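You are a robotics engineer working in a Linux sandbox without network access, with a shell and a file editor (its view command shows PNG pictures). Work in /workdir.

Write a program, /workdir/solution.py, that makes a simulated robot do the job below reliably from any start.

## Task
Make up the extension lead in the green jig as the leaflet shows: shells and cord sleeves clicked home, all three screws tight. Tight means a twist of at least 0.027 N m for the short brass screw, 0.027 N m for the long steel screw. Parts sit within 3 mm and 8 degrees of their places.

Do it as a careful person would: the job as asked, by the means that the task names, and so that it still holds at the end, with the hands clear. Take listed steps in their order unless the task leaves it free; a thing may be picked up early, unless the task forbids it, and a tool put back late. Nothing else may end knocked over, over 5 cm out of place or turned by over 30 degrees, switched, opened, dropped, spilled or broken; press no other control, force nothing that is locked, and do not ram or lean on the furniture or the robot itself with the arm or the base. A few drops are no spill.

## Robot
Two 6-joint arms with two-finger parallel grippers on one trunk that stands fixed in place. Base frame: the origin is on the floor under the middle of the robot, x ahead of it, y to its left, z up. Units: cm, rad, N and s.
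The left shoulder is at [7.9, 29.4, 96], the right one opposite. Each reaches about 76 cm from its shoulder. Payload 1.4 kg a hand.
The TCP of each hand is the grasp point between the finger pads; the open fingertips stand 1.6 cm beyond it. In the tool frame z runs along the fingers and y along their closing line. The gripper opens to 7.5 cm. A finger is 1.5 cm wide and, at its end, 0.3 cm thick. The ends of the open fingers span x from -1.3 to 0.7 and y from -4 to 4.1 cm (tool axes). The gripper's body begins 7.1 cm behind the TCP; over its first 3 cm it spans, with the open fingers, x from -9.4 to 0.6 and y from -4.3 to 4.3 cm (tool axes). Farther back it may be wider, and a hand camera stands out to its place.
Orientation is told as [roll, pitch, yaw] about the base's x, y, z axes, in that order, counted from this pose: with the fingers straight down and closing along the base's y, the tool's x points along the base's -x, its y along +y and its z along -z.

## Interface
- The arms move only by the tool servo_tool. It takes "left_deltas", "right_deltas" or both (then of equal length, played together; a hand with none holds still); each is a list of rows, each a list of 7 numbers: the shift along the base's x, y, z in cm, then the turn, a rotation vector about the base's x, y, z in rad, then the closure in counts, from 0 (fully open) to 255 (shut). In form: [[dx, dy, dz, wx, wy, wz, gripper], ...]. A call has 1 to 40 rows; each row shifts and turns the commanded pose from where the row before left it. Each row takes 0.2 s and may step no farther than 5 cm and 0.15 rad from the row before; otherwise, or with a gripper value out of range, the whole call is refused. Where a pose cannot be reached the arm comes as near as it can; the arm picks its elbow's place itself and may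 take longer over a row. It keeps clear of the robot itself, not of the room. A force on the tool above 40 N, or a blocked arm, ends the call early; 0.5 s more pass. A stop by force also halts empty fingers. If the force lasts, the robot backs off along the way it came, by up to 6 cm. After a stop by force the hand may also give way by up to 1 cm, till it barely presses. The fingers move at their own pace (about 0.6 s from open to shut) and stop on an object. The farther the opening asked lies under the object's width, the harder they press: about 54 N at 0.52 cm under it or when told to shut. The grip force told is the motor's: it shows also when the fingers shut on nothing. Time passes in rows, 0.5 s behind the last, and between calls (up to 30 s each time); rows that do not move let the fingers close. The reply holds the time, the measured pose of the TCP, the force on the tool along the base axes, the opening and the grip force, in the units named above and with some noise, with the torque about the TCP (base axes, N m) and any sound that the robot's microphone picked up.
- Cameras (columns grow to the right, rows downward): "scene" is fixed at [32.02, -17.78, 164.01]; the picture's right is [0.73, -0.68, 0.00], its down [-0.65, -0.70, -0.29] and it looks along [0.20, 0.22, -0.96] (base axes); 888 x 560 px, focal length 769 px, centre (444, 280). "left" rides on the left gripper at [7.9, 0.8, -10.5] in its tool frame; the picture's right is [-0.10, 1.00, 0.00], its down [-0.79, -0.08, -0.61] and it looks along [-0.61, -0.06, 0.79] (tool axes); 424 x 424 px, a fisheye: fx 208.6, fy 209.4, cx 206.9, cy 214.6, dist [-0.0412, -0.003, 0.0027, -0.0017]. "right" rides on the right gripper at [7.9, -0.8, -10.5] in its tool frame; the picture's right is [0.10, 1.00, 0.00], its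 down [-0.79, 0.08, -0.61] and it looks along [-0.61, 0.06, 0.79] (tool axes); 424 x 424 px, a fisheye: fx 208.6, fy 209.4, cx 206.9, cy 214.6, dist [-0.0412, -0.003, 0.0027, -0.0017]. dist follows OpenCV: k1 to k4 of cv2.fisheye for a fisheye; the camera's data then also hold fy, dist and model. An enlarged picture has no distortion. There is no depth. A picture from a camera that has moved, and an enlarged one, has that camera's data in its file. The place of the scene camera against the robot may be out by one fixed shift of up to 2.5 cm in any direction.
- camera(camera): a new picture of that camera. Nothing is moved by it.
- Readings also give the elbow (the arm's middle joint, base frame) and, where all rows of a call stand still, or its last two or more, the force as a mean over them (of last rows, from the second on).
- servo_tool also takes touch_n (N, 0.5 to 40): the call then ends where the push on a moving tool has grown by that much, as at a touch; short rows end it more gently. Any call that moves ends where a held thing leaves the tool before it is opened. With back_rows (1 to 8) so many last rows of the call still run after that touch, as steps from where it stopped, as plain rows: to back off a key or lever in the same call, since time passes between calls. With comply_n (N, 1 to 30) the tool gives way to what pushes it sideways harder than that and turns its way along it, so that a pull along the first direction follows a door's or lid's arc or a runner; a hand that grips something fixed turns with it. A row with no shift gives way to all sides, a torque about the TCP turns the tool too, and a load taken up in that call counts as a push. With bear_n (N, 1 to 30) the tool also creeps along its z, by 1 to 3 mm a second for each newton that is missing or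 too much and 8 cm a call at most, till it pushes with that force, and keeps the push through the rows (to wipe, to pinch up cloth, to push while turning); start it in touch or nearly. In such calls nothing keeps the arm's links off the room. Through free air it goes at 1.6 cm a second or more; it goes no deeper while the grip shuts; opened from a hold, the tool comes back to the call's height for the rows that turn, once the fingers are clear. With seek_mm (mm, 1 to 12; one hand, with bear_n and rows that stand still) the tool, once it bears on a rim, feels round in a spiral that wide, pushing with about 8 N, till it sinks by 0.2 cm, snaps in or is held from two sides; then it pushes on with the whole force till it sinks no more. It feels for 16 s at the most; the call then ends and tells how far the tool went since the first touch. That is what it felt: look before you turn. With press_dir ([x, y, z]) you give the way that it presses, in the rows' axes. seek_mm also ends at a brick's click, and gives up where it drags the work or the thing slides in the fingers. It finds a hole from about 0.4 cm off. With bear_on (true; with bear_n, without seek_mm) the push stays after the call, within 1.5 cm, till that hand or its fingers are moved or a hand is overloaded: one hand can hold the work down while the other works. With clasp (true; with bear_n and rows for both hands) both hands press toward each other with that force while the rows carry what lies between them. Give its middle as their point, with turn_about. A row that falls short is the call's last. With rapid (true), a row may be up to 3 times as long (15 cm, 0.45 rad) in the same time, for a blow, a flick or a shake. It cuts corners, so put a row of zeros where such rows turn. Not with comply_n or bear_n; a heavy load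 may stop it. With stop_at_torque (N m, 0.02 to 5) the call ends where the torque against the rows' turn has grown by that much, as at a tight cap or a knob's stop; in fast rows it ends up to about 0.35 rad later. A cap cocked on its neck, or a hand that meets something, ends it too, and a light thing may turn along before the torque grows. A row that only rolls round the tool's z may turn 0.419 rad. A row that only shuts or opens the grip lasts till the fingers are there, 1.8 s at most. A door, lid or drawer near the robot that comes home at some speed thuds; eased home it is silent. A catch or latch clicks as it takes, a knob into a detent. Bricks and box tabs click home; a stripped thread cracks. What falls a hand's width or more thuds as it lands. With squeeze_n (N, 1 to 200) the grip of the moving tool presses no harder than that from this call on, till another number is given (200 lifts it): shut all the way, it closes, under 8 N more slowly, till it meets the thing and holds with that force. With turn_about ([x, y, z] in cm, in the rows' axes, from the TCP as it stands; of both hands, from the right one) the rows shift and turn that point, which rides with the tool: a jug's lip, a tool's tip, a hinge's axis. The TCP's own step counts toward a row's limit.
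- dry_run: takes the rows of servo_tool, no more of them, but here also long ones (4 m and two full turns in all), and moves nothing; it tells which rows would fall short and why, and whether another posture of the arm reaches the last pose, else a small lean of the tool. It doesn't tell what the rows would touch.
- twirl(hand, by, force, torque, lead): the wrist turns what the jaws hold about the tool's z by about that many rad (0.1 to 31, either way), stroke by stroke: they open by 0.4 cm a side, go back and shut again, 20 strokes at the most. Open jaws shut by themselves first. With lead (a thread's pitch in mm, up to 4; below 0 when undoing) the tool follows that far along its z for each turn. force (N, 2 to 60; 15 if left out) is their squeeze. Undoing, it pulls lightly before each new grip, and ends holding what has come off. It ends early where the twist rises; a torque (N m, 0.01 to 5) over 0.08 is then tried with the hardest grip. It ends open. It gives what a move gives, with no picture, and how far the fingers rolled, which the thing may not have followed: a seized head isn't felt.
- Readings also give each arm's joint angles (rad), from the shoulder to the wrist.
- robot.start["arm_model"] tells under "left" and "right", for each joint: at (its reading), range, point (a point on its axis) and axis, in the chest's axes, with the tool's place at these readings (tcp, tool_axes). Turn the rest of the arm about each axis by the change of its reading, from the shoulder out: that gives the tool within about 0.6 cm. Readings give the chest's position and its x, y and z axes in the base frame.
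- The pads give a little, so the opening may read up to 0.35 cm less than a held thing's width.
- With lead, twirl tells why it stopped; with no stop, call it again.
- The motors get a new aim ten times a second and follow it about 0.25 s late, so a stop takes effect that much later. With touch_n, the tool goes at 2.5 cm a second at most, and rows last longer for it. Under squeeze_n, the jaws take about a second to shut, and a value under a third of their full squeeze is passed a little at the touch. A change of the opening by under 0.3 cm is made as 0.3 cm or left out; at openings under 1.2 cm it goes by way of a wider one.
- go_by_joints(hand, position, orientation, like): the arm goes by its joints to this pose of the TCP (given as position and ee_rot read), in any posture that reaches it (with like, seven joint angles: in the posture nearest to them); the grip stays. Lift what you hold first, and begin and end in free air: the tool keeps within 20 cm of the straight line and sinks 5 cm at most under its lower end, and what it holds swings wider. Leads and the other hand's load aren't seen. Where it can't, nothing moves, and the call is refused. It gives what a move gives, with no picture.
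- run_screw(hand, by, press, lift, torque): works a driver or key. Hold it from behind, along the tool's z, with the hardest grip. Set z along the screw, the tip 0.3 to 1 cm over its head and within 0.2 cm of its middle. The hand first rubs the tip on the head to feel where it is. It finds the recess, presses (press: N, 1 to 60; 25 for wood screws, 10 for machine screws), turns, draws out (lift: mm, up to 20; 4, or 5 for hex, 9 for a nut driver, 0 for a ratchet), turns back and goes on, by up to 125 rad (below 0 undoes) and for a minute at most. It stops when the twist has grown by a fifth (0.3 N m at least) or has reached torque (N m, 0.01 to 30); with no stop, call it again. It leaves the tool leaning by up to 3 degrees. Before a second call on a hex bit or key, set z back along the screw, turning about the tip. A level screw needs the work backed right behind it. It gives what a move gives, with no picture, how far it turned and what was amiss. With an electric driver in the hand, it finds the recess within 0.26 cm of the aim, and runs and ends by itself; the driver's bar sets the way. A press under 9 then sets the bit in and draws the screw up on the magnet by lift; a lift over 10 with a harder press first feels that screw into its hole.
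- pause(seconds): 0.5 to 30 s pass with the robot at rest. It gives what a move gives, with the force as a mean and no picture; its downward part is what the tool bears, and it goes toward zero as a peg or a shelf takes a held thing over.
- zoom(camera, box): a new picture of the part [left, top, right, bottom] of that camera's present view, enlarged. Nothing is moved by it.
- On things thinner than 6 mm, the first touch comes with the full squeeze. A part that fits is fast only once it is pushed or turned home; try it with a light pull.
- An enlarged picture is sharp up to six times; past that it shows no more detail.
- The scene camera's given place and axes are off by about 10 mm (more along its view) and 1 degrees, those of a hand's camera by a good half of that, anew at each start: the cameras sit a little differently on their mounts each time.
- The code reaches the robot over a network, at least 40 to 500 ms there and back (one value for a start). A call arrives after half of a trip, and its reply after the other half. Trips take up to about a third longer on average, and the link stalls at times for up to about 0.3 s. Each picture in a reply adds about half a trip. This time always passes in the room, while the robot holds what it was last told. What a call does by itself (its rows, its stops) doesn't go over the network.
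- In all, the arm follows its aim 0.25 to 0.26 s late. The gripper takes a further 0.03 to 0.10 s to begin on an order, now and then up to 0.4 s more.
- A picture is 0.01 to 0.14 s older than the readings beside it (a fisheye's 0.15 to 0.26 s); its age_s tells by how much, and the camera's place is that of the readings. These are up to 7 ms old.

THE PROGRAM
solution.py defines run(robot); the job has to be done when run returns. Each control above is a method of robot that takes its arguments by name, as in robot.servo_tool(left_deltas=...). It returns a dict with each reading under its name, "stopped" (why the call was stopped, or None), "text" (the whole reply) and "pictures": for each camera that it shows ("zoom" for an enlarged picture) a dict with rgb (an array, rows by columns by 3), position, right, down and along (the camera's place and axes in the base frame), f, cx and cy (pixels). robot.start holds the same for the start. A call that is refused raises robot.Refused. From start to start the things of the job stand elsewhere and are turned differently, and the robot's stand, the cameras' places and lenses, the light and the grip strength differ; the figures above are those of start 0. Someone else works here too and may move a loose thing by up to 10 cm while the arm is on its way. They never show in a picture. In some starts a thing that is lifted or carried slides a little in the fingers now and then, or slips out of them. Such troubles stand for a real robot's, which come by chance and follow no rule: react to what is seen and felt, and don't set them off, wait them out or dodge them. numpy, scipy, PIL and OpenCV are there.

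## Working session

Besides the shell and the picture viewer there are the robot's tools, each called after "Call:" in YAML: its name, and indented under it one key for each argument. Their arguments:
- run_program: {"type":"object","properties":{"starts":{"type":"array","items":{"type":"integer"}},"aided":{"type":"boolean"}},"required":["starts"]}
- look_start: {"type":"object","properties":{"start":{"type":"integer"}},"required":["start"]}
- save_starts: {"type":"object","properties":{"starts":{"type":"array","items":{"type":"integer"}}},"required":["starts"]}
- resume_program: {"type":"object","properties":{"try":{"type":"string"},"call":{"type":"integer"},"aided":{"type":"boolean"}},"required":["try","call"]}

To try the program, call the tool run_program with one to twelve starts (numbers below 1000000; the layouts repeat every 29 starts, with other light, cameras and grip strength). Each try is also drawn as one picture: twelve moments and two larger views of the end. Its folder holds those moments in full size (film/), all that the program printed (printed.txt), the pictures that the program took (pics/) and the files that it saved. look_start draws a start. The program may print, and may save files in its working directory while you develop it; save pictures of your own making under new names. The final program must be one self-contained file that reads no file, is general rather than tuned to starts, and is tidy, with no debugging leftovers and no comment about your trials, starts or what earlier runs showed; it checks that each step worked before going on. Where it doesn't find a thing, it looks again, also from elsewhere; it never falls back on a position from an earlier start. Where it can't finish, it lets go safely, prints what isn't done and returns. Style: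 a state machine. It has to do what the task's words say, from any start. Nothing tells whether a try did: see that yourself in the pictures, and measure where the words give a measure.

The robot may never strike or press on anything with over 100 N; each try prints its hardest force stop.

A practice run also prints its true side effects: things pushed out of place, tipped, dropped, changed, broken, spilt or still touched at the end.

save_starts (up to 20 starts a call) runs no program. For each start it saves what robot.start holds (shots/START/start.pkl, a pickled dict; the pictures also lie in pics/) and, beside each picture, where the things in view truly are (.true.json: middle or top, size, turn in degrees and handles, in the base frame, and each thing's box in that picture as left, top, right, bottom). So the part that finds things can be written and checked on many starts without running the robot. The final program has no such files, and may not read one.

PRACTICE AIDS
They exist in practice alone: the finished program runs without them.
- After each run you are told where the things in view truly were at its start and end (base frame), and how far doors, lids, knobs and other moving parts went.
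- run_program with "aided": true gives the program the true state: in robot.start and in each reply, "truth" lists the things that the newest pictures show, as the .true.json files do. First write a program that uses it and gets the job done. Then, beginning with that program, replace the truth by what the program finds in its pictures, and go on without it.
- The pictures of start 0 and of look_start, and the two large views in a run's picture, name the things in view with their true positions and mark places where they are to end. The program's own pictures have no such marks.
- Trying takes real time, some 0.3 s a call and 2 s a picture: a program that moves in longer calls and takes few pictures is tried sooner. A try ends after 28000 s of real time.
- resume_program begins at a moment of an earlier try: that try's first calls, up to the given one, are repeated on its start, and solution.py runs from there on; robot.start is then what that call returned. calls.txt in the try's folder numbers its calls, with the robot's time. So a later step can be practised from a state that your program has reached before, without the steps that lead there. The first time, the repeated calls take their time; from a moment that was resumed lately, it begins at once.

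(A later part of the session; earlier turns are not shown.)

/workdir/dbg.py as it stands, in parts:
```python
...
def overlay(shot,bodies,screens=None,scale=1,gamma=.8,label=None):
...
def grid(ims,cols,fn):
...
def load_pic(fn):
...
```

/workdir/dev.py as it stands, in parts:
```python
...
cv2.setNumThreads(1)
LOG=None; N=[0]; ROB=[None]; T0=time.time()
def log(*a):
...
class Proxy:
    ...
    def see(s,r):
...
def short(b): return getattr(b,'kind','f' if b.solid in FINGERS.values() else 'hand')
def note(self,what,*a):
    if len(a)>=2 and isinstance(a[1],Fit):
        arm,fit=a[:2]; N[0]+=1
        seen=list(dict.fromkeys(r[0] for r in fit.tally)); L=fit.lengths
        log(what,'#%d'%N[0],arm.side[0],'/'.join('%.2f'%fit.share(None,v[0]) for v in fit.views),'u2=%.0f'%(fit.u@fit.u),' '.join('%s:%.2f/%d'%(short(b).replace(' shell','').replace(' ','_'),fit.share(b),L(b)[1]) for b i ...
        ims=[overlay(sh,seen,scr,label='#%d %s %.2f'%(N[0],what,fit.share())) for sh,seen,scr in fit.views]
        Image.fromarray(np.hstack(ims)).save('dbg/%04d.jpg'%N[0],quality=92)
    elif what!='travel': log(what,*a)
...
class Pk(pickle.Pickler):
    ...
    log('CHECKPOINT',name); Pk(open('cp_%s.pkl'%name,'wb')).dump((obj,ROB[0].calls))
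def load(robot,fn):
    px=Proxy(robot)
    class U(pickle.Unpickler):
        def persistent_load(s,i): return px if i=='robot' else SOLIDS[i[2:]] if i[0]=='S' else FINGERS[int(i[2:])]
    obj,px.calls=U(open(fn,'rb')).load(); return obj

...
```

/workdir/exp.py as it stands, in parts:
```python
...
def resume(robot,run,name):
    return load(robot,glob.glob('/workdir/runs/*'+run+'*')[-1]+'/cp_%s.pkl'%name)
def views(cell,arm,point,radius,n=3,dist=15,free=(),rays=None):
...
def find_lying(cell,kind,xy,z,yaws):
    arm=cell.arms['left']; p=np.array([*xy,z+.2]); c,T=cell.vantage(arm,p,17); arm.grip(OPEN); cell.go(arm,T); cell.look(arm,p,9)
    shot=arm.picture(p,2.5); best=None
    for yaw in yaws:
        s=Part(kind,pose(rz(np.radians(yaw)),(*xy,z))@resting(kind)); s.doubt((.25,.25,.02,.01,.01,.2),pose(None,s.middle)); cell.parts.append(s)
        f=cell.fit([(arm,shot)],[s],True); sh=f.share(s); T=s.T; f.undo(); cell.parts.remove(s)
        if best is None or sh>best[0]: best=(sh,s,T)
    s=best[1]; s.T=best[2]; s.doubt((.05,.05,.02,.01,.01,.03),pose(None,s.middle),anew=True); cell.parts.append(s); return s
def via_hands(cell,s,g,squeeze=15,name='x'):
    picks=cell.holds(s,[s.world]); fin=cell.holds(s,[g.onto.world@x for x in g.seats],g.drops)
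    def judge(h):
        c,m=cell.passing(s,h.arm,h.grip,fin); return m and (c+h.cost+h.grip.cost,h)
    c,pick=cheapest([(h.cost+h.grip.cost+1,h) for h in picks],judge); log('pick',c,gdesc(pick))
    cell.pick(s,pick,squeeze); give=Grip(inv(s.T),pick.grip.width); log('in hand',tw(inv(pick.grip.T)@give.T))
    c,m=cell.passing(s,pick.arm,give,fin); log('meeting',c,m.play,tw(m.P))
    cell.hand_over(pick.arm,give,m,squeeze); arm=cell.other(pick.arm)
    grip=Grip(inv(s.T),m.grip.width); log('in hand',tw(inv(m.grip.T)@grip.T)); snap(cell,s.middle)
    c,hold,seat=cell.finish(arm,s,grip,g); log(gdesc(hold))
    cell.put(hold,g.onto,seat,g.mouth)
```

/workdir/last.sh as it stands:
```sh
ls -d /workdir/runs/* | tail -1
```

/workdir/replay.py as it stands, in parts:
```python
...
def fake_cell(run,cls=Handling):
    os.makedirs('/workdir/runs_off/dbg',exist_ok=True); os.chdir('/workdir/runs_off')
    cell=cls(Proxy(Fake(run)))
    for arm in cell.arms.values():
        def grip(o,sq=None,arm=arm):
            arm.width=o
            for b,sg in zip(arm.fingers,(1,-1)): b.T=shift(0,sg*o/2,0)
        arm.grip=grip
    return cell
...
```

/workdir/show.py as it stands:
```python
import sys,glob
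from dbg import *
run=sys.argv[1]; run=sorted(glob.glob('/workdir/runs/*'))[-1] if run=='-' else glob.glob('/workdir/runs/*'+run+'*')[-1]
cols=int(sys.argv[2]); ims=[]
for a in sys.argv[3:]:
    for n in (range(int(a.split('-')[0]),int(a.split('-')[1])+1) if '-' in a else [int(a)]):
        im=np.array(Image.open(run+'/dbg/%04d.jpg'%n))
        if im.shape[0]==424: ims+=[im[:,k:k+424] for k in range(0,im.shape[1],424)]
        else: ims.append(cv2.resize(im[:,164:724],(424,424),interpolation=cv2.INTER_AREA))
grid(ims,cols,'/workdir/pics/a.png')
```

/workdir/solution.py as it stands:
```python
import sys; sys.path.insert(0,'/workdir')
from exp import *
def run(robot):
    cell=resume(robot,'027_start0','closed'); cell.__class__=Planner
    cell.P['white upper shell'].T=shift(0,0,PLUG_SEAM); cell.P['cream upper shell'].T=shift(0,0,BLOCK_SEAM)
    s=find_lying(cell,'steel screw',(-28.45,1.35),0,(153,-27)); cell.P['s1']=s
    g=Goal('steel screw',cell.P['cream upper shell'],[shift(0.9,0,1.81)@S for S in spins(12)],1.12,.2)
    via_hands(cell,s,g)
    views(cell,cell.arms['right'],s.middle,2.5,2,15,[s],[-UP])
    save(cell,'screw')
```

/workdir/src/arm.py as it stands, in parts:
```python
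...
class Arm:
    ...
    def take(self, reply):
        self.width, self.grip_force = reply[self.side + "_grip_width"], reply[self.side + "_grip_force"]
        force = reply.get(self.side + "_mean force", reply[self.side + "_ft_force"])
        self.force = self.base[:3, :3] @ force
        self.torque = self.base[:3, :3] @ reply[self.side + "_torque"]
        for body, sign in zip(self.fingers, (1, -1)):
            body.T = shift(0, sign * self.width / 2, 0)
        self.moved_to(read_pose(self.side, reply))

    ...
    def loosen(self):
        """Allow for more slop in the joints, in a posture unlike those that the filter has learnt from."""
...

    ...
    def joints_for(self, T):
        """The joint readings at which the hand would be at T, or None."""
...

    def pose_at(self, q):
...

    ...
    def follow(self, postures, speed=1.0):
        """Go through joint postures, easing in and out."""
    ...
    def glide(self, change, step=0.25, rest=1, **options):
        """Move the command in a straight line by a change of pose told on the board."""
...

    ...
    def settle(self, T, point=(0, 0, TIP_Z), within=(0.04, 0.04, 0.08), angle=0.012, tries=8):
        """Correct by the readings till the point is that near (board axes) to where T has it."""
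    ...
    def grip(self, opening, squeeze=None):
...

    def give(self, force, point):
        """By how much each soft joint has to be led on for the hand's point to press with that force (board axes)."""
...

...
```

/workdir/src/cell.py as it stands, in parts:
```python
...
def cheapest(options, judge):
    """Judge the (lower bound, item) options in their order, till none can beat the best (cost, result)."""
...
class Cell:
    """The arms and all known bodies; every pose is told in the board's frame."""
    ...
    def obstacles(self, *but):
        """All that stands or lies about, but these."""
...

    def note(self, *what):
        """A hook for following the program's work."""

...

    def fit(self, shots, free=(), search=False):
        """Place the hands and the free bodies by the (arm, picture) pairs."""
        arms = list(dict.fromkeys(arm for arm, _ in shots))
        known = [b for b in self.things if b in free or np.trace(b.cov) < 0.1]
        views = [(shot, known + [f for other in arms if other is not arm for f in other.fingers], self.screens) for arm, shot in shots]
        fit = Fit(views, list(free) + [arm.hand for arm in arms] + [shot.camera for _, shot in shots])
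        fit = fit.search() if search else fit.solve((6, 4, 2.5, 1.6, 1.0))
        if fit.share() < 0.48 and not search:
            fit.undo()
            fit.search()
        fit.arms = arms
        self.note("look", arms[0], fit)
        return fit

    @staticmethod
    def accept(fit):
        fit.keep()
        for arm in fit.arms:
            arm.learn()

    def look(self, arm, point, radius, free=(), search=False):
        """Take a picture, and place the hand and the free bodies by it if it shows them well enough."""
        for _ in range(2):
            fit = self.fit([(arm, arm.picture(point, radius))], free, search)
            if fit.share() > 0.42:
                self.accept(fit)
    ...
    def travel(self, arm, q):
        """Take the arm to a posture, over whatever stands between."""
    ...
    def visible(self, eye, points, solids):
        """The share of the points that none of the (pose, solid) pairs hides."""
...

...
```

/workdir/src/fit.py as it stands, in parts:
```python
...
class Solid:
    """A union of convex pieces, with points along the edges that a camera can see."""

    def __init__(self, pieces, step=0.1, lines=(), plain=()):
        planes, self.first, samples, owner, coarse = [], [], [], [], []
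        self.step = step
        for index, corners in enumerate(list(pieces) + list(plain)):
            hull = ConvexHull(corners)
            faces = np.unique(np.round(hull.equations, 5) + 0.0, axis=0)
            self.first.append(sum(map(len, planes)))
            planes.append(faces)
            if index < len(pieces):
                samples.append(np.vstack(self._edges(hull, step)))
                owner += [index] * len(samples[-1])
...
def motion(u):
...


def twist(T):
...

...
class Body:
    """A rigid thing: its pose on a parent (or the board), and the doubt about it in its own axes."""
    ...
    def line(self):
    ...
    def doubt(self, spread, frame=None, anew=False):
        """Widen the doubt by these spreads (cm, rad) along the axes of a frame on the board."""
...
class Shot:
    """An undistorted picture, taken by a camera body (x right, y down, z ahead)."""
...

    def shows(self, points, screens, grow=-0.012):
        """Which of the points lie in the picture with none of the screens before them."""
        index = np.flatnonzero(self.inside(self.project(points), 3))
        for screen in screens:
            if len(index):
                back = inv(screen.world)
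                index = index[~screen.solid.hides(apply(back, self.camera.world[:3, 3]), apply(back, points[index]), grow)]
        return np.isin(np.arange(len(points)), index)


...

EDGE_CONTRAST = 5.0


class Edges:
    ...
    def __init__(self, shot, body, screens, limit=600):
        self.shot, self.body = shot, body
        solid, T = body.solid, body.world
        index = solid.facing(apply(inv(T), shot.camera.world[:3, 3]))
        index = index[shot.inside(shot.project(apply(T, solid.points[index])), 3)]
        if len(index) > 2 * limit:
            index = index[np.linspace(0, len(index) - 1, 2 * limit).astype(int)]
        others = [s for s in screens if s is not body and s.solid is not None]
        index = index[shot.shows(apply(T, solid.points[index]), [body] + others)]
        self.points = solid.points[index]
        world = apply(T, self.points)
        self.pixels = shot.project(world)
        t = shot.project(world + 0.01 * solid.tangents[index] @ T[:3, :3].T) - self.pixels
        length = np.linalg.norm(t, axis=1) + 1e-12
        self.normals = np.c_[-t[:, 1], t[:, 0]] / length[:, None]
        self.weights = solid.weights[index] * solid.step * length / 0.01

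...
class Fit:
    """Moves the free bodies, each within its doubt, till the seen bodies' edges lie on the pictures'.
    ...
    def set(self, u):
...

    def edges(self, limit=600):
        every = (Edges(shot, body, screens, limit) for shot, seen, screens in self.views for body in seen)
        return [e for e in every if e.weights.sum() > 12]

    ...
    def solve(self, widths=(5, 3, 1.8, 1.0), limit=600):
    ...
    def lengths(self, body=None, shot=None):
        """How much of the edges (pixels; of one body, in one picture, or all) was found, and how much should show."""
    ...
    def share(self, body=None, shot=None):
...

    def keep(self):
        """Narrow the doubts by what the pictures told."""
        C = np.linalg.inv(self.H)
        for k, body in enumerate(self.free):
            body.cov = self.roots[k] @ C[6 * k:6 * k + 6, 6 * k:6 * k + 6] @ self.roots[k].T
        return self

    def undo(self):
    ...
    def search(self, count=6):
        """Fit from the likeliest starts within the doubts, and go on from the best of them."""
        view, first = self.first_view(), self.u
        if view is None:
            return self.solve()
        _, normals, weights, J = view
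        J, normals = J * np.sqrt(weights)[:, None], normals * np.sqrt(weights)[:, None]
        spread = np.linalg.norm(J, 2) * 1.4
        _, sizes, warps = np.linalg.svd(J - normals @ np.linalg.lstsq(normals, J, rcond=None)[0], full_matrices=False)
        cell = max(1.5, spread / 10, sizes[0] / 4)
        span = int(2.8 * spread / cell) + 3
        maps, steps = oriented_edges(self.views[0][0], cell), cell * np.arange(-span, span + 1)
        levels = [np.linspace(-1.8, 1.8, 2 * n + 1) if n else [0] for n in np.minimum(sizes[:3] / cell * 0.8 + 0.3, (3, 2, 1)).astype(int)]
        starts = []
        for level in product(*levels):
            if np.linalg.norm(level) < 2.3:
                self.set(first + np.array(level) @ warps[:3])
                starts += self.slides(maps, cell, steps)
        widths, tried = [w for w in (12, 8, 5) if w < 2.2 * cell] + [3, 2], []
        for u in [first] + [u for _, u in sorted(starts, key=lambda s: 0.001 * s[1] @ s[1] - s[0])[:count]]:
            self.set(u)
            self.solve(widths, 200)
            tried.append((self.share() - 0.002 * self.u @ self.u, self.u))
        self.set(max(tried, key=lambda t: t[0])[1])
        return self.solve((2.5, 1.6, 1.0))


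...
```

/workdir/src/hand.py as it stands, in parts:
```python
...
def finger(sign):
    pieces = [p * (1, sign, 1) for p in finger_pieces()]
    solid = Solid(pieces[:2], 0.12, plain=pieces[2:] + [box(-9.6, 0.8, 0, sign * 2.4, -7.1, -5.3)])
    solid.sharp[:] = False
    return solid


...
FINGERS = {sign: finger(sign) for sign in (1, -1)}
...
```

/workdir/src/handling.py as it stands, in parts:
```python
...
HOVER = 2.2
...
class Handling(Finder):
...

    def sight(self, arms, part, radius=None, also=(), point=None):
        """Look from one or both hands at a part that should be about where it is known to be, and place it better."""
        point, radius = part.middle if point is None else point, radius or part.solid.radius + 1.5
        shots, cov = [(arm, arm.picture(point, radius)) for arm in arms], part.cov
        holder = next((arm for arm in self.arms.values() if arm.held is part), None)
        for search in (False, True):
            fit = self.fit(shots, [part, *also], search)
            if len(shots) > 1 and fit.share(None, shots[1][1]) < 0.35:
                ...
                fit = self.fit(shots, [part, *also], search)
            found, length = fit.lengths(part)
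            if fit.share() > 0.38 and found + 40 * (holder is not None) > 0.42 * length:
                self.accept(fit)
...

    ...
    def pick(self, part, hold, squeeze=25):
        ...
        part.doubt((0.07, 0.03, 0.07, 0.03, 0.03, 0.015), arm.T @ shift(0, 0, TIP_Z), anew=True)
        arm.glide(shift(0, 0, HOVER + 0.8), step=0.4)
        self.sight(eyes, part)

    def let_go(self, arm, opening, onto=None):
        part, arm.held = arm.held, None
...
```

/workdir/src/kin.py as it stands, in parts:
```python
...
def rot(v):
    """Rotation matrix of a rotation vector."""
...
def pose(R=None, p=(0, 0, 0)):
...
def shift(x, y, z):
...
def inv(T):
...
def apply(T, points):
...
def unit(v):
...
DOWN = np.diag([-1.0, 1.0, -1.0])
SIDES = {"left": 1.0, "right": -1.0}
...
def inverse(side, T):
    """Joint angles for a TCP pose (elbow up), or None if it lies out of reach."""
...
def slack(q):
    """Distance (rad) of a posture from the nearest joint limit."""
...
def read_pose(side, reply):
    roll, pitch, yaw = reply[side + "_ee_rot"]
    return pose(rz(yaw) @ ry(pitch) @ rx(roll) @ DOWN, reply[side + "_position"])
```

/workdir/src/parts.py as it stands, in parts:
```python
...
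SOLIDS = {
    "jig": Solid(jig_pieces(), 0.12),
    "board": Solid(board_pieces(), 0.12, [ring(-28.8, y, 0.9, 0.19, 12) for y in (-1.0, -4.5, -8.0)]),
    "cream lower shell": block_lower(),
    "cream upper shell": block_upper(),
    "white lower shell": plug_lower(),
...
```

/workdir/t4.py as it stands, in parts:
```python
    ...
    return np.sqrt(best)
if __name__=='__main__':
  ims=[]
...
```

View /workdir/pics/a.png

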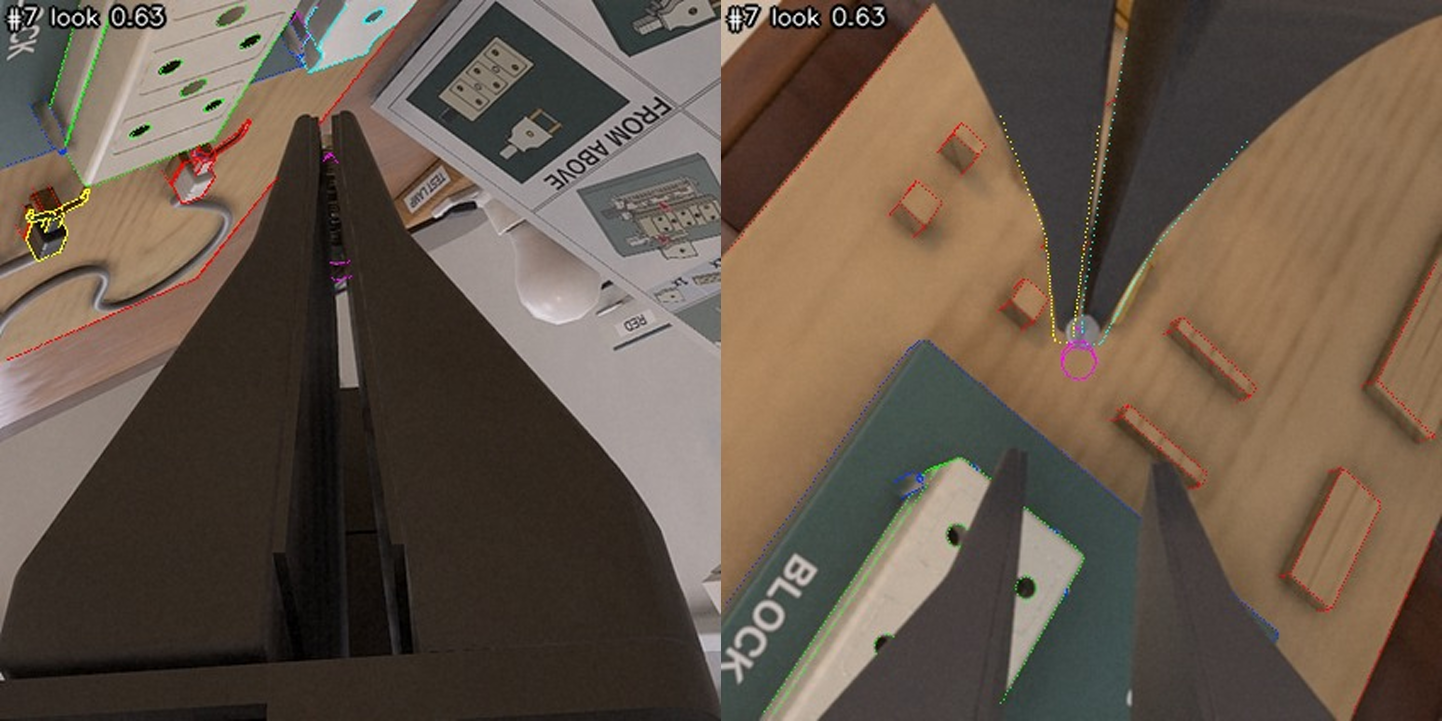

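```bash
cd /workdir; R=$(./last.sh); ls $R/pics | tail -4; python3 - <<E
from dbg import *
f=sorted(glob.glob('$R/pics/*_zoom.png'))[-1]; d=load_pic(f); print(d['f'])
a=d['rgb'][140:260,150:270]; b=np.array(Image.open('$R/dbg/0008.jpg'))[140:260,424+150:424+270]
grid([cv2.resize((255*(x/255.)**g).astype(np.uint8),None,fx=5,fy=5,interpolation=cv2.INTER_CUBIC) for x,g in ((a,.6),(b,1))],2,'pics/a.png')
E
```

```text
341_zoom.json
341_zoom.png
342_zoom.json
342_zoom.png
615.3
```

View /workdir/pics/a.png

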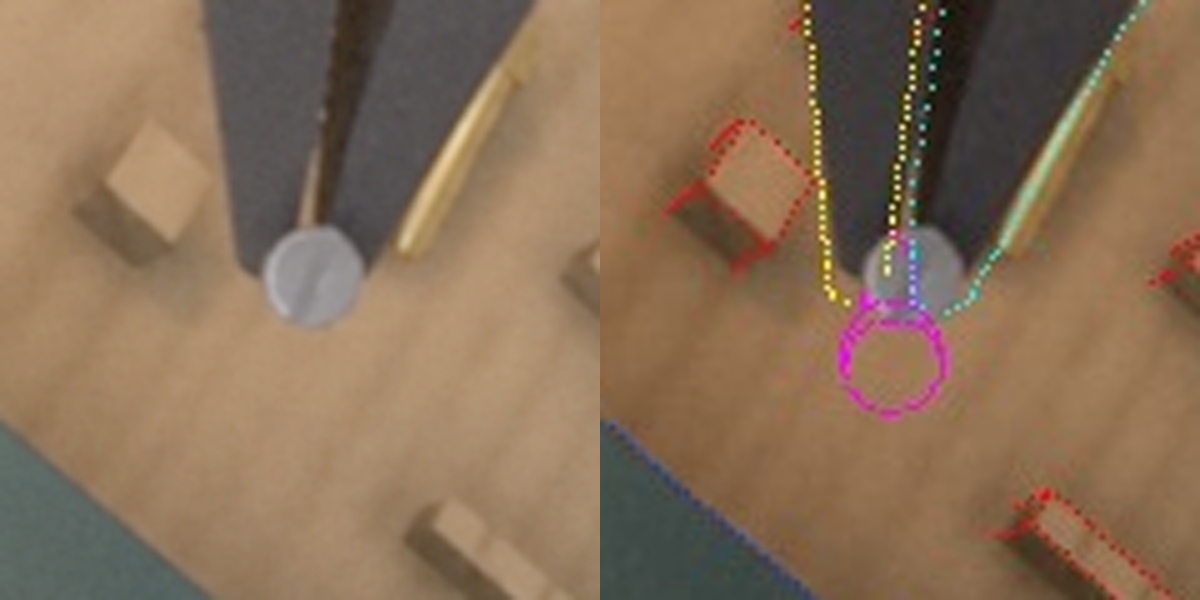

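```bash
cd /workdir; cat > src/passing.py <<'E'
from handling import *

# ---------------------------------------------------------------- passing a part from hand to hand

STANDOFF = 4.5


class Meeting:
    """The taking hand's grip, the part's pose in the air, the play that each hand opens by, and the cost."""

    def __init__(self, grip, P, play, cost):
        self.grip, self.P, self.play, self.cost = grip, P, play, cost


def drawn_back(T, distance):
    return T @ shift(0, 0, -distance)


class Passing(Handling):
    def rendezvous(self, part, hands):
        """The cost and the pose of the part in the air before the robot, for two hands at given poses on it."""
        across = unit(hands["right"][:3, 2] - hands["left"][:3, 2])
        frame = np.c_[across, np.linalg.svd([across])[2][1:].T]
        frame[:, 2] *= np.linalg.det(frame)
        middle = (hands["left"][:3, 3] + hands["right"][:3, 3]) / 2
        robot = self.arms["right"].base[:3, 3]
        options = []
        for z, yaw, tilt, spin in product((10, 16), (0, -0.5, 0.5), (0, -0.5, 0.5), np.radians(np.arange(0, 360, 24))):
            R = rz(np.pi + yaw) @ ry(tilt) @ rx(spin) @ frame.T
            P, cost = pose(R, (robot[0], min(-6, robot[1] + 43), z) - R @ middle), 0.0
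            for side, T in hands.items():
                T = P @ T
                q = self.arms[side].joints_for(T) if T[2, 2] < 0.1 and cost < np.inf else None
                cost += np.inf if slack(q) < 0.12 else 0.5 * (1 + T[2, 2]) ** 2 + 2 * max(0, 0.45 - slack(q)) + max(0, 1.2 - q[2])
            if cost < np.inf:
                options.append((cost, (cost, P)))

        def judge(item):
            cost, P = item
            things = self.obstacles(part)
            poses = [(self.arms[side], drawn_back(P @ T, back)) for side, T in hands.items() for back in (0, STANDOFF)]
            if any(slack(arm.joints_for(T)) < 0.05 or gap(arm.solids(T, OPEN) + [(P, part.solid)], things, 2) < 2 for arm, T in poses):
                return None
            links = [arm.links(arm.joints_for(T)) for arm, T in poses[::2]]
            return np.linalg.norm(links[0][:, None] - links[1], axis=2).min() > 11 and (cost, P)

        return cheapest(options, judge)

    def inspect(self, arm):
        """Show the held part to the other hand's camera from the side, to learn how it lies between the fingers."""
        part, other = arm.held, self.other(arm)
        point = (apply(part.T, part.solid.middle) + (0, 0, 1)) / 2
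        aim = unit(other.camera.T[:3, :3] @ (0, -0.32, 1))
        level = ry(np.arctan2(-aim[0], aim[2]))
        options = []
        for facing, spin in product((1, -1), np.radians([0, 60, 120, 180, 240, 300])):
            R = rx(facing * 1.3) @ rz(spin) @ level
            T = pose(R, point - (17 + part.solid.radius) * R @ aim - R @ other.camera.T[:3, 3])
            if gap(other.solids(T, OPEN), [Body(*pair) for pair in arm.solids(np.eye(4), loaded=True)], 2.5) >= 2.5:
                options.append((abs(T[2, 2]), T))

        def judge(T):
            cost, P = self.rendezvous(part, {arm.side: inv(part.T), other.side: inv(part.T) @ T})
            return P is not None and (cost, (P @ inv(part.T), T))

        held, T = cheapest(options, judge)[1]
        other.grip(OPEN)
        self.go(arm, held)
        self.travel(other, other.joints_for(held @ T))
        part.doubt((0.1, 0.01, 0.1, 0.02, 0.15, 0.01), arm.T @ shift(0, 0, TIP_Z - 0.3))
        for turn in (0, 0.6):
            if turn:
                arm.follow([arm.q + (0, 0, 0, 0, 0, -turn * np.sign(arm.q[5]))])
            arm.loosen()
            self.sight([other], part, part.solid.radius + 2.2, point=apply(arm.T, point), search=True)

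    def room_between(self, part, holder, held, mover, grip, play):
        """The room that a hand has to come to its grip on a part, or leave it, beside the hand that holds it."""
        there = [Body(*pair) for pair in holder.solids(held.T, held.width)]
        room = 0.5
        for back in (0, 1, 2.2, STANDOFF):
            solids = mover.solids(drawn_back(grip.T, back), grip.width + 2 * play)
            room = gap(solids, there, room)
            if room < 0.1 or gap(solids[:2], [Body(np.eye(4), part.solid)], 0.2) < 0.15:
                return 0.0
        return room

    def meeting(self, part, giver, give, take):
        """Where the giver, with its grip, can pass the part to the other hand's grip; or None."""
        taker = self.other(giver)
        if np.linalg.norm(take.T[:3, 2] - give.T[:3, 2]) < 0.6:
            return None
        rooms = [(min(self.room_between(part, giver, give, taker, take, play), self.room_between(part, taker, take, giver, give, play)), play)
                 for play in (0.55, 0.35)]
        room, play = max(rooms, key=lambda r: r[0] + 0.3 * r[1])
        if room == 0:
            return None
        cost, P = self.rendezvous(part, {giver.side: give.T, taker.side: take.T})
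        tips = apply(take.T, box(-0.4, 0.5, -take.width / 2 - play, take.width / 2 + play, 0, 1))
        eye = (give.T @ giver.camera.T)[:3, 3]
        blind = 1 - self.visible(eye, tips, giver.solids(give.T, give.width)[:2])
        return None if P is None else Meeting(take, P, play, 0.4 * cost + 3 * (0.5 - room) + 0.55 - play + 0.6 * blind)

    def hand_over(self, giver, give, meeting, squeeze=25):
        part, taker, take = giver.held, self.other(giver), meeting.grip
        taker.grip(take.width + 2 * meeting.play)
        self.go(giver, meeting.P @ inv(part.T))
        self.travel(taker, taker.joints_for(drawn_back(part.world @ take.T, STANDOFF)))
        for arm in (giver, taker):
            arm.loosen()
        for back, within in ((STANDOFF, 0.5), (2.0, 0.15), (0.9, 0.08)):
            taker.settle(drawn_back(part.world @ take.T, back), within=within, angle=0.03)
            between_hands = (apply(giver.T, (0, 0, 1)) + apply(taker.T, (0, 0, 1))) / 2
            self.sight([taker, giver], part, 2.6 + back / 2 + 0.3 * part.solid.radius, point=between_hands, search=back == STANDOFF)
        taker.settle(part.world @ take.T, within=0.06, angle=0.025)
        off = twist(inv(part.world @ take.T) @ taker.T)
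        taker.grip(0, squeeze)
        self.note("taken", off, taker.width, take.width, taker.grip_force)
        giver.grip(give.width + 2 * meeting.play)
        giver.held, taker.held = None, part
        part.parent, part.T = taker.hand, inv(take.T @ motion(off * (1, 0, 1, 0.5, 1, 0)))
        part.doubt((0.07, 0.03, 0.07, 0.04, 0.06, 0.015), taker.T @ shift(0, 0, TIP_Z), anew=True)
        giver.glide(shift(*-STANDOFF * giver.T[:3, 2]), step=0.4)
E
python3 - <<'E'
s=open('/workdir/src/handling.py').read()
s=s.replace("also=(), point=None):","also=(), point=None, search=False):").replace("for search in (False, True):","for search in (search, True):")
s=s.replace('''        arm.glide(shift(0, 0, HOVER + 0.8), step=0.4)
        self.sight(eyes, part)
''','''        arm.glide(shift(0, 0, HOVER + 0.8), step=0.4)
        if grip.width > 0.8:
            self.sight(eyes, part)
''')
open('/workdir/src/handling.py','w').write(s)
s=open('/workdir/exp.py').read()
s=s.replace("cell.pick(s,pick,squeeze); give","cell.pick(s,pick,squeeze); cell.inspect(pick.arm); give").replace("arm=cell.other(pick.arm)\n","arm=cell.other(pick.arm); cell.inspect(arm)\n")
open('/workdir/exp.py','w').write(s)
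E
```

```text
(no output)
```

Call:
resume_program:
  try: "027_start0"
  call: 266

```text
start 0: the program crashed; ended at 552 s after 26 calls; force stops 0; side effects: none; picture: runs/032_start0/film.png
truly, at the start (base frame, cm): brass prong middle [51.5, 6.3, 73.3], turned 98.0 degrees; brass contact rail middle [49.3, 27.2, 72.2], turned 156.0 degrees; brass prong middle [46.6, 7.3, 73.3], turned 139.0 degrees; brass contact rail middle [48.4, 12.8, 73.5], turned 2.0 degrees; white lower shell middle [60.8, 4.5, 74.0], turned -90.0 degrees; cream lower shell middle [61.0, 13.5, 74.0], turned -90.0 degrees; white upper shell middle [54.6, 4.5, 74.0], turned -90.0 degrees; cream upper shell middle [54.3, 13.5, 73.6], turned -90.0 degrees; white cord sleeve middle [57.0, -21.1, 74.0], turned -90.0 degrees; black cord sleeve middle [51.2, -21.6, 74.0], turned -90.0 degrees; long steel screw middle [55.1, 21.5, 73.2], turned 63.0 degrees; long steel screw middle [42.3, 21.3, 72.2], turned 157.0 degrees; yellow flat screwdriver middle [60.1, 21.8, 79.7], turned -90.0 degrees; green jig middle [53.8, -7.0, 74.4], turned -90.0 degrees; lead work board middle [53.8, -10.0, 74.6], turned -90.0 degrees; short grey cord middle [53.8, -34.6, 73.3]
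truly, at the end (base frame, cm): brass prong middle [51.5, 6.3, 73.3], turned 98.0 degrees; brass contact rail middle [49.3, 27.2, 72.2], turned 156.0 degrees; brass prong middle [46.6, 7.3, 73.3], turned 139.0 degrees; brass contact rail middle [48.4, 12.8, 73.5], turned 2.0 degrees; white lower shell middle [57.0, -9.2, 74.8], turned -90.0 degrees; cream lower shell middle [51.2, -7.0, 74.9], turned -90.0 degrees; white upper shell middle [57.0, -9.2, 75.5], turned -90.0 degrees; cream upper shell middle [51.2, -7.0, 75.9], turned -90.0 degrees; white cord sleeve middle [57.0, -21.1, 74.0], turned -90.0 degrees; black cord sleeve middle [51.2, -21.6, 74.0], turned -90.0 degrees; long steel screw middle [42.3, 21.3, 72.2], turned 157.0 degrees; green jig middle [53.8, -7.0, 74.4], turned -90.0 degrees; lead work board middle [53.8, -10.0, 74.6], turned -90.0 degrees; yellow flat screwdriver middle [60.1, 21.8, 79.7], turned -90.0 degrees; orange tester screwdriver middle [68.0, 25.1, 72.6], turned -12.0 degrees; white plug middle [74.7, 15.0, 73.7], turned 85.0 degrees
Traceback (most recent call last):
  File "solution.py", line 8, in run
    via_hands(cell,s,g)
    ~~~~~~~~~^^^^^^^^^^
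  File "/workdir/exp.py", line 54, in via_hands
    c,m=cell.passing(s,pick.arm,give,fin); log('meeting',c,m.play,tw(m.P))
                                                           ^^^^^^
AttributeError: 'NoneType' object has no attribute 'play'
```

```bash
cd /workdir; cut -c1-200 $(./last.sh)/log.txt | tail -n +7
```

```text
[276 517s] look #5 l 0.54 u2=6 steel_screw:0.45/190 | s:0.02,-0.82,0.11,-0.4,0.1,0.1 h:-0.11,0.06,-0.03,-0.1,-0.1,0.1
[279 521s] look #6 l 0.13 u2=7 steel_screw:0.02/413 | s:-0.00,0.00,-0.01,0.1,-0.2,0.1 h:-0.06,-0.14,0.04,0.2,-0.1,-0.2
[279 521s] look #7 l 0.41 u2=12 steel_screw:0.44/105 | s:-0.02,-0.96,-0.19,5.3,0.0,-0.3 h:-0.06,-0.14,0.04,0.2,-0.0,-0.2
[285 531s] shut [ 0.006 -0.006  0.097 -0.001  0.002  0.001] 0.1 0.29 0.1
[290 548s] look #8 r 0.59 u2=32 jig:0.82/175 steel_screw:0.31/148 | s:0.63,-0.00,0.13,0.3,29.4,-0.2 h:-0.06,0.14,0.03,-0.2,-0.3,0.2
[292 552s] look #9 r 0.51 u2=7 jig:0.83/154 steel_screw:0.25/189 | s:0.00,0.03,-0.01,-0.6,0.4,0.3 h:0.00,0.02,0.03,-0.0,-0.2,-0.0
[292 552s] in hand [-0.47  0.03 -0.02  0.34 29.97 -0.14]
```

```bash
cd /workdir; head -7 $(./last.sh)/log.txt | cut -c1-200; python3 show.py - 4 2-9
```

```text
[269 492s] look #1 l 0.67 u2=16  | h:0.18,0.07,0.04,-0.1,-0.3,0.1
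[270 492s] look #2 l 0.57 u2=2 steel_screw:0.33/377 | s:-0.01,-0.02,-0.08,-2.3,-0.2,0.2 h:-0.01,0.01,0.02,-0.0,0.0,-0.0
[270 492s] look #3 l 0.52 u2=2 steel_screw:0.19/366 | s:-0.00,-0.05,-0.03,5.4,-0.0,-0.5 h:-0.01,0.01,0.02,-0.0,0.0,-0.0
[270 492s] pick 2.014 left tilt=[17. -0.] x=[-0.8  0.5] open=1.39 cost=0.09 gT=[ 1.55  0.   -1.37]
[273 514s] spotter inf
[276 517s] look #4 l 0.47 u2=5 steel_screw:0.41/394 | s:0.00,-0.04,0.02,3.6,0.2,-0.3 h:-0.10,0.07,-0.05,-0.1,-0.0,0.1
[276 517s] look #5 l 0.54 u2=6 steel_screw:0.45/190 | s:0.02,-0.82,0.11,-0.4,0.1,0.1 h:-0.11,0.06,-0.03,-0.1,-0.1,0.1
```

View /workdir/pics/a.png

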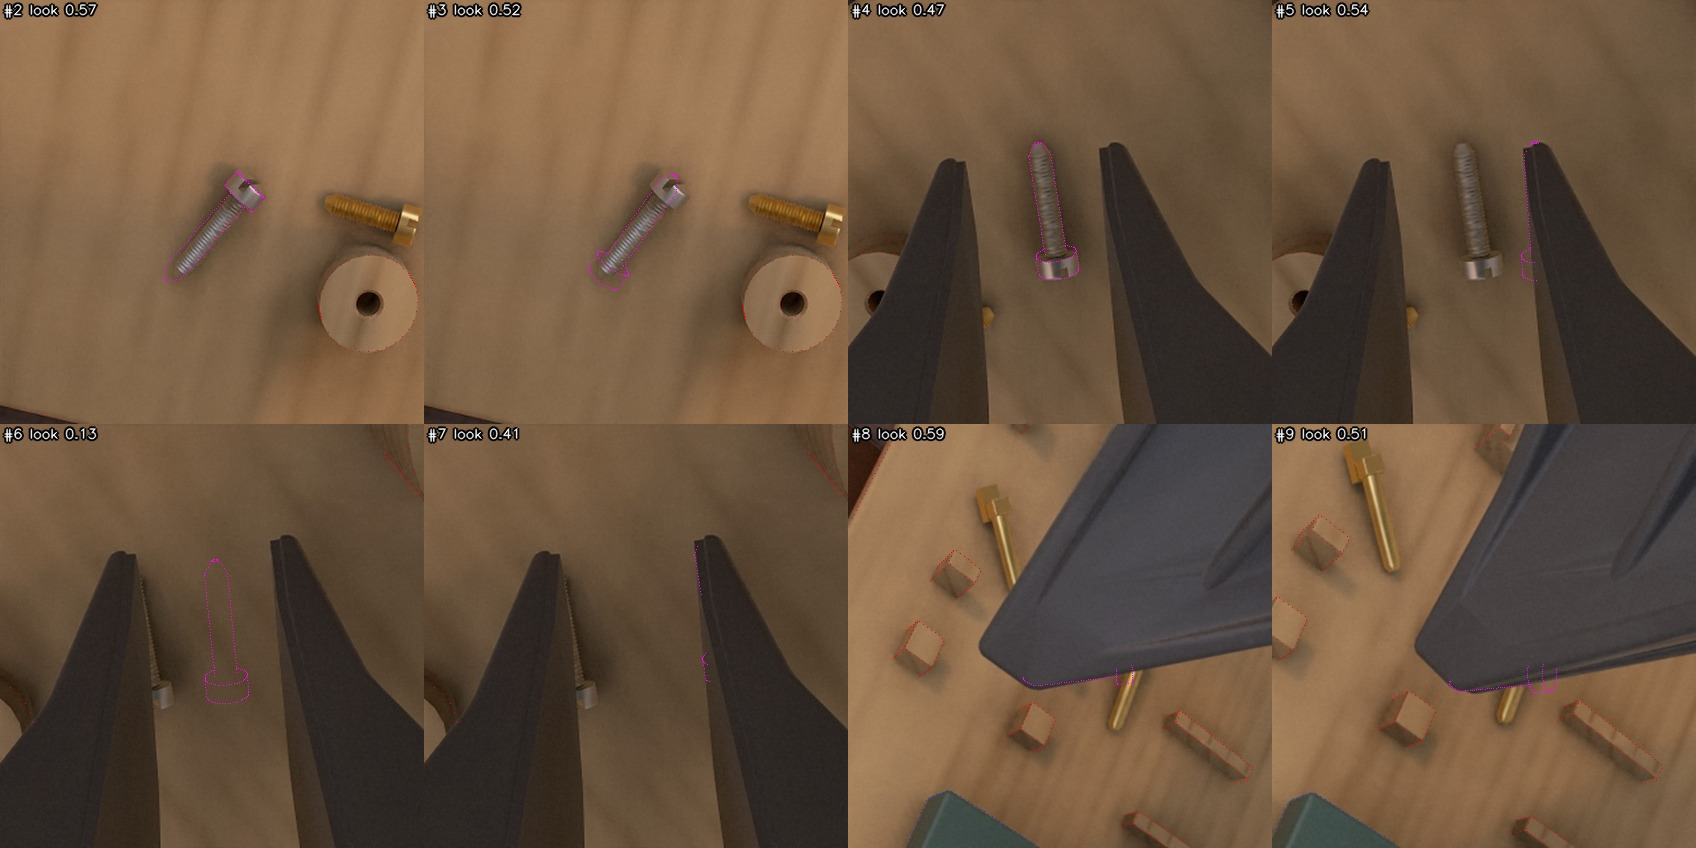

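```bash
cd /workdir; python3 - <<'E'
s=open('src/fit.py').read()
s=s.replace('''    def __init__(self, pieces, step=0.1, lines=(), plain=()):
''','''    def __init__(self, pieces, step=0.1, lines=(), plain=()):
        self.halo = -0.012
''')
s=s.replace('''    """A union of convex pieces, with points along the edges that a camera can see."""
''','''    """A union of convex pieces, with points along the edges that a camera can see.

    Within its halo, the edges of other things are taken to be hidden.
    """
''')
s=s.replace('''    def shows(self, points, screens, grow=-0.012):
        """Which of the points lie in the picture with none of the screens before them."""''','''    def shows(self, points, screens, owner=None):
        """Which of the points (of the owner) lie in the picture with none of the screens before them."""''')
s=s.replace('''                back = inv(screen.world)
                index =''','''                back, grow = inv(screen.world), screen.solid.halo if owner is None or owner.solid.halo < 0 else -0.012
                index =''')
s=s.replace("[body] + others)]","[body] + others, body)]")
s=s.replace('''    def edges(self, limit=600):''','''    def adopt(self):
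        """Go on from where the free bodies have been put meanwhile."""
        moves = [twist(inv(start) @ body.T) for start, body in zip(self.start, self.free)]
        self.set(np.concatenate([np.linalg.lstsq(root, move, rcond=1e-5)[0] for root, move in zip(self.roots, moves)]))
        return self

    def edges(self, limit=600):''')
s=s.replace('''    def keep(self):''','''    def evidence(self, body=None):
        """How much likelier (as a logarithm) the pictures are with the bodies there than without."""
        return sum(2.5 * (found - CHANCE * length) / (8 + length / 80) for seen, _, found, length in self.tally if body in (None, seen))

    def keep(self):''')
s=s.replace("tried.append((self.share() - 0.002 * self.u @ self.u, self.u))","tried.append((self.evidence() - 0.4 * self.u @ self.u, self.u))")
s=s.replace("EDGE_CONTRAST = 5.0\n","EDGE_CONTRAST, CHANCE = 5.0, 0.25\n")
open('src/fit.py','w').write(s)

s=open('src/hand.py').read()
s=s.replace("    solid.sharp[:] = False\n","    solid.sharp[:], solid.halo = False, 0.04\n")
open('src/hand.py','w').write(s)

s=open('src/cell.py').read()
a=s.index("    def fit(self, shots"); b=s.index("    @staticmethod\n    def accept")
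s=s[:a]+'''    def fit(self, shots, free=(), search=False):
        """Place the hands and the free bodies by the (arm, picture) pairs; with search, the first of those may be far off."""
        known = [b for b in self.things if b in free or np.trace(b.cov) < 0.1]
        hands = [arm.hand for arm in self.arms.values()] + [shot.camera for _, shot in shots]

        def views(but=()):
            return [(shot, [b for b in known + self.other(arm).fingers if b not in but], self.screens) for arm, shot in shots]

        fit = Fit(views(), list(free) + hands)
        if not search:
            fit.solve((6, 4, 2.5, 1.6, 1.0))
        if search or fit.share() < 0.48:
            fit.undo()
            Fit(views(free[:1]), list(free[1:]) + hands).search()
            for body in free[:1]:
                seen = [b for b in self.screens if body in b.line() and b.solid.points.size]
                Fit([(shot, seen, self.screens) for _, shot in shots], [body]).search()
            fit.adopt().solve((2.5, 1.6, 1.0))
        self.note("look", shots[0][0], fit)
        return fit

'''+s[b:]
s=s.replace('''    @staticmethod
    def accept(fit):
        fit.keep()
        for arm in fit.arms:''','''    def accept(self, fit):
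        fit.keep()
        for arm in self.arms.values():''')
open('src/cell.py','w').write(s)

s=open('src/handling.py').read()
s=s.replace('''            found, length = fit.lengths(part)
            if fit.share() > 0.38 and found + 40 * (holder is not None) > 0.42 * length:''','''            if fit.share() > 0.33 and fit.evidence(part) > (4 if holder is None else -1.5):''')
open('src/handling.py','w').write(s)

s=open('dev.py').read()
s=s.replace("' '.join('%s:%.2f/%d'%(short(b).replace(' shell','').replace(' ','_'),fit.share(b),L(b)[1])","' '.join('%s:%.2f/%d(%.0f)'%(short(b).replace(' shell','').replace(' ','_'),fit.share(b),L(b)[1],fit.evidence(b))")
s=s.replace('''        ims=[overlay(''','''        if DUMP[0]:
            fr={}
            def frozen(b):
                if id(b) not in fr: fr[id(b)]=Body(b.world,b.solid); fr[id(b)].kind=short(b)
                return fr[id(b)]
            Pk(open('dbg/%04d.pkl'%N[0],'wb')).dump([(dict(rgb=sh.rgb,f=sh.f,cx=sh.c[0]+.5,cy=sh.c[1]+.5),sh.camera.world,[frozen(b) for b in seen_],[frozen(b) for b in scr if b.solid in SOLIDS.values() or b.solid in FINGERS.values()]) for sh,seen_,scr in fit.views])
        ims=[overlay(''')
s=s.replace("LOG=None; N=[0];","DUMP=[True]; LOG=None; N=[0];")
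s=s.replace("def load(robot,fn):",'''def undump(fn):
    class U(pickle.Unpickler):
        def persistent_load(s,i): return SOLIDS[i[2:]] if i[0]=='S' else FINGERS[int(i[2:])]
    return [(Shot(p,Body(T)),seen,scr) for p,T,seen,scr in U(open(fn,'rb')).load()]
def load(robot,fn):''')
open('dev.py','w').write(s)
E
sed -i 's/sh=f.share(s)/sh=f.evidence(s)/' exp.py
```

```text
(no output)
```

Call:
resume_program:
  try: "027_start0"
  call: 266

```text
start 0: the program crashed; ended at 493 s after 3 calls; force stops 0; side effects: none; picture: runs/033_start0/film.png
truly, at the start (base frame, cm): brass prong middle [51.5, 6.3, 73.3], turned 98.0 degrees; brass contact rail middle [49.3, 27.2, 72.2], turned 156.0 degrees; brass prong middle [46.6, 7.3, 73.3], turned 139.0 degrees; brass contact rail middle [48.4, 12.8, 73.5], turned 2.0 degrees; white lower shell middle [60.8, 4.5, 74.0], turned -90.0 degrees; cream lower shell middle [61.0, 13.5, 74.0], turned -90.0 degrees; white upper shell middle [54.6, 4.5, 74.0], turned -90.0 degrees; cream upper shell middle [54.3, 13.5, 73.6], turned -90.0 degrees; white cord sleeve middle [57.0, -21.1, 74.0], turned -90.0 degrees; black cord sleeve middle [51.2, -21.6, 74.0], turned -90.0 degrees; long steel screw middle [55.1, 21.5, 73.2], turned 63.0 degrees; long steel screw middle [42.3, 21.3, 72.2], turned 157.0 degrees; yellow flat screwdriver middle [60.1, 21.8, 79.7], turned -90.0 degrees; green jig middle [53.8, -7.0, 74.4], turned -90.0 degrees; lead work board middle [53.8, -10.0, 74.6], turned -90.0 degrees; short grey cord middle [53.8, -34.6, 73.3]
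truly, at the end (base frame, cm): brass prong middle [51.5, 6.3, 73.3], turned 98.0 degrees; brass contact rail middle [49.3, 27.2, 72.2], turned 156.0 degrees; brass prong middle [46.6, 7.3, 73.3], turned 139.0 degrees; brass contact rail middle [48.4, 12.8, 73.5], turned 2.0 degrees; white lower shell middle [57.0, -9.2, 74.8], turned -90.0 degrees; cream lower shell middle [51.2, -7.0, 74.9], turned -90.0 degrees; white upper shell middle [57.0, -9.2, 75.5], turned -90.0 degrees; cream upper shell middle [51.2, -7.0, 75.9], turned -90.0 degrees; white cord sleeve middle [57.0, -21.1, 74.0], turned -90.0 degrees; black cord sleeve middle [51.2, -21.6, 74.0], turned -90.0 degrees; short brass screw middle [53.0, 20.7, 73.2], turned -68.0 degrees; long steel screw middle [55.2, 21.4, 73.2], turned -8.0 degrees; long steel screw middle [42.3, 21.3, 72.2], turned 157.0 degrees; yellow flat screwdriver middle [60.1, 21.8, 79.7], turned -90.0 degrees; orange tester screwdriver middle [68.0, 25.1, 72.6], turned -12.0 degrees; white plug middle [72.2, 22.9, 74.0], turned 161.0 degrees
Traceback (most recent call last):
  File "solution.py", line 6, in run
    s=find_lying(cell,'steel screw',(-28.45,1.35),0,(153,-27)); cell.P['s1']=s
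  File "/workdir/exp.py", line 41, in find_lying
    arm=cell.arms['left']; p=np.array([*xy,z+.2]); c,T=cell.vantage(arm,p,17); arm.grip(OPEN); cell.go(arm,T); cell.look(arm,p,9)
                                                                                                               ~~~~~~~~~^^^^^^^^^
  File "/workdir/src/cell.py", line 166, in look
    fit = self.fit([(arm, arm.picture(point, radius))], free, search)
  File "/workdir/src/cell.py", line 147, in fit
    fit.solve((6, 4, 2.5, 1.6, 1.0))
    ~~~~~~~~~^^^^^^^^^^^^^^^^^^^^^^^
  File "/workdir/src/fit.py", line 315, in solve
    edges = self.edges(limit)
  File "/workdir/src/fit.py", line 302, in edges
    return [e for e in every if e.weights.sum() > 12]
                       ^^^^^
  File "/workdir/src/fit.py", line 301, in <genexpr>
    every = (Edges(shot, body, screens, limit) for shot, seen, screens in self.views for body in seen)
             ~~~~~^^^^^^^^^^^^^^^^^^^^^^^^^^^^
  File "/workdir/src/fit.py", line 236, in __init__
    index = index[shot.shows(apply(T, solid.points[index]), [body] + others, body)]
                  ~~~~~~~~~~^^^^^^^^^^^^^^^^^^^^^^^^^^^^^^^^^^^^^^^^^^^^^^^^^^^^^^
  File "/workdir/src/fit.py", line 210, in shows
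    back, grow = inv(screen.world), screen.solid.halo if owner is None or owner.solid.halo < 0 else -0.012
                                    ^^^^^^^^^^^^^^^^^
AttributeError: 'Solid' object has no attribute 'halo'
```

```bash
cd /workdir; cut -c1-210 $(./last.sh)/log.txt
```

```text
cut: /workdir/runs/033_start0/log.txt: No such file or directory
```

```bash
cd /workdir; python3 - <<'E'
s=open('src/fit.py').read()
s=s.replace('''    def __init__(self, pieces, step=0.1, lines=(), plain=()):
        self.halo = -0.012
''','''    halo = -0.012

    def __init__(self, pieces, step=0.1, lines=(), plain=()):
''')
open('src/fit.py','w').write(s)
E
cat > mock.py <<'E'
"""a perfect kinematic stand-in for the robot, to catch slips in the code before a real try"""
from exp import *
class Mock:
    Refused=ValueError
    def __init__(s,start,cell=None):
        s.start=start; s.cell=cell; s.t=0
        s.T={k:(cell.arms[k].command if cell else read_pose(k,start)) for k in SIDES}; s.w={k:7.5 for k in SIDES}
    def reply(s):
        r=dict(time_s=s.t,stopped=None,text='heard: snap, snap')
        for k,T in s.T.items():
            a=Rotation.from_matrix(T[:3,:3]@DOWN.T).as_euler('xyz')
            r.update({k+'_position':T[:3,3].copy(),k+'_ee_rot':a,k+'_grip_width':s.w[k],k+'_grip_force':20.*(s.w[k]<1),k+'_ft_force':np.zeros(3),k+'_torque':np.zeros(3)})
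        return r
    def servo_tool(s,left_deltas=(),right_deltas=(),**o):
        for k,rows in (('left',left_deltas),('right',right_deltas)):
            assert len(rows)<=40
            for r in rows:
                assert np.linalg.norm(r[:3])<=5 and np.linalg.norm(r[3:6])<=.15 and 0<=r[6]<=255,r
                s.T[k]=pose(rot(r[3:6])@s.T[k][:3,:3],s.T[k][:3,3]+r[:3]); s.w[k]=7.5*(1-r[6]/255); s.t+=.2
            if rows and s.w[k]==0: s.w[k]=s.width(k)
        s.t+=1; return s.reply()
    def width(s,k):
        arm=s.cell.arms[k]; T=arm.pose_at(inverse(k,s.T[k]))
        for w in np.arange(arm.width,0,-.03):
            if gap(arm.solids(T,w)[:2],s.cell.parts,.1)<-.03: return w
        return 0.
    def zoom(s,camera,box):
        C=s.T[camera]@s.cell.arms[camera].told_mount if camera!='scene' else np.eye(4)
        return dict(text='',pictures=dict(zoom=dict(rgb=np.zeros((424,424,3),np.uint8),f=600,cx=212,cy=212,position=C[:3,3],right=C[:3,0],down=C[:3,1],along=C[:3,2])))
class Good:
    u=np.zeros(1)
    def share(s,*a): return .7
    def lengths(s,*a): return 700,1000
    def evidence(s,*a): return 30
    def keep(s): return s
    def undo(s): pass
def mock(run,name):
    import dev,exp
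    run=glob.glob('/workdir/runs/*'+run+'*')[-1]; os.chdir('/workdir/runs_off'); m=Mock.__new__(Mock); m.start=pickle.load(open('/workdir/shots/0/start.pkl','rb'))
    cell=load(m,run+'/cp_%s.pkl'%name); m.__init__(m.start,cell); Cell.fit=lambda s,*a,**k:Good(); exp.resume=lambda *a:cell; exp.snap=lambda *a,**k:0
    return cell
if __name__=='__main__':
    import re; src=open('/workdir/solution.py').read(); run,name=re.search(r"resume\(robot,'(\w+)','(\w+)'\)",src).groups()
    mock(run,name); g={}; exec(src,g); g['run'](None); print(open('log.txt').read()[-int(sys.argv[1]):] if len(sys.argv)>1 else 'ok')
E
python3 mock.py 1500 2>&1 | cut -c1-200 | tail -20
```

```text
[316 110s] spotter 2.065
[317 115s] SOUND heard: snap, snap
[318 117s] SOUND heard: snap, snap
[321 119s] SOUND heard: snap, snap
[324 120s] SOUND heard: snap, snap
[325 122s] SOUND heard: snap, snap
[326 123s] SOUND heard: snap, snap
[327 125s] SOUND heard: snap, snap
[328 126s] SOUND heard: snap, snap
[328 126s] put (array([-0.001,  0.015, -0.075]), array([-0.,  0., -0.])) [0. 0. 0.]
[329 128s] SOUND heard: snap, snap
[330 130s] SOUND heard: snap, snap
[332 130s] seat steel screw [0. 0. 0. 0. 0. 0.]
[333 135s] SOUND heard: snap, snap
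[334 140s] SOUND heard: snap, snap
[335 140s] steel screw [  0.9    0.     1.81   0.     0.   180.  ] [0.106 0.106 0.15  0.04  0.04  0.04 ]
[336 146s] SOUND heard: snap, snap
[337 146s] steel screw [  0.9    0.     1.81   0.     0.   180.  ] [0.106 0.106 0.15  0.04  0.04  0.04 ]
[337 146s] CHECKPOINT screw
```

```bash
cd /workdir; sed -i "s/text='heard: snap, snap')/text='snap, snap')/" mock.py
```

```text
(no output)
```

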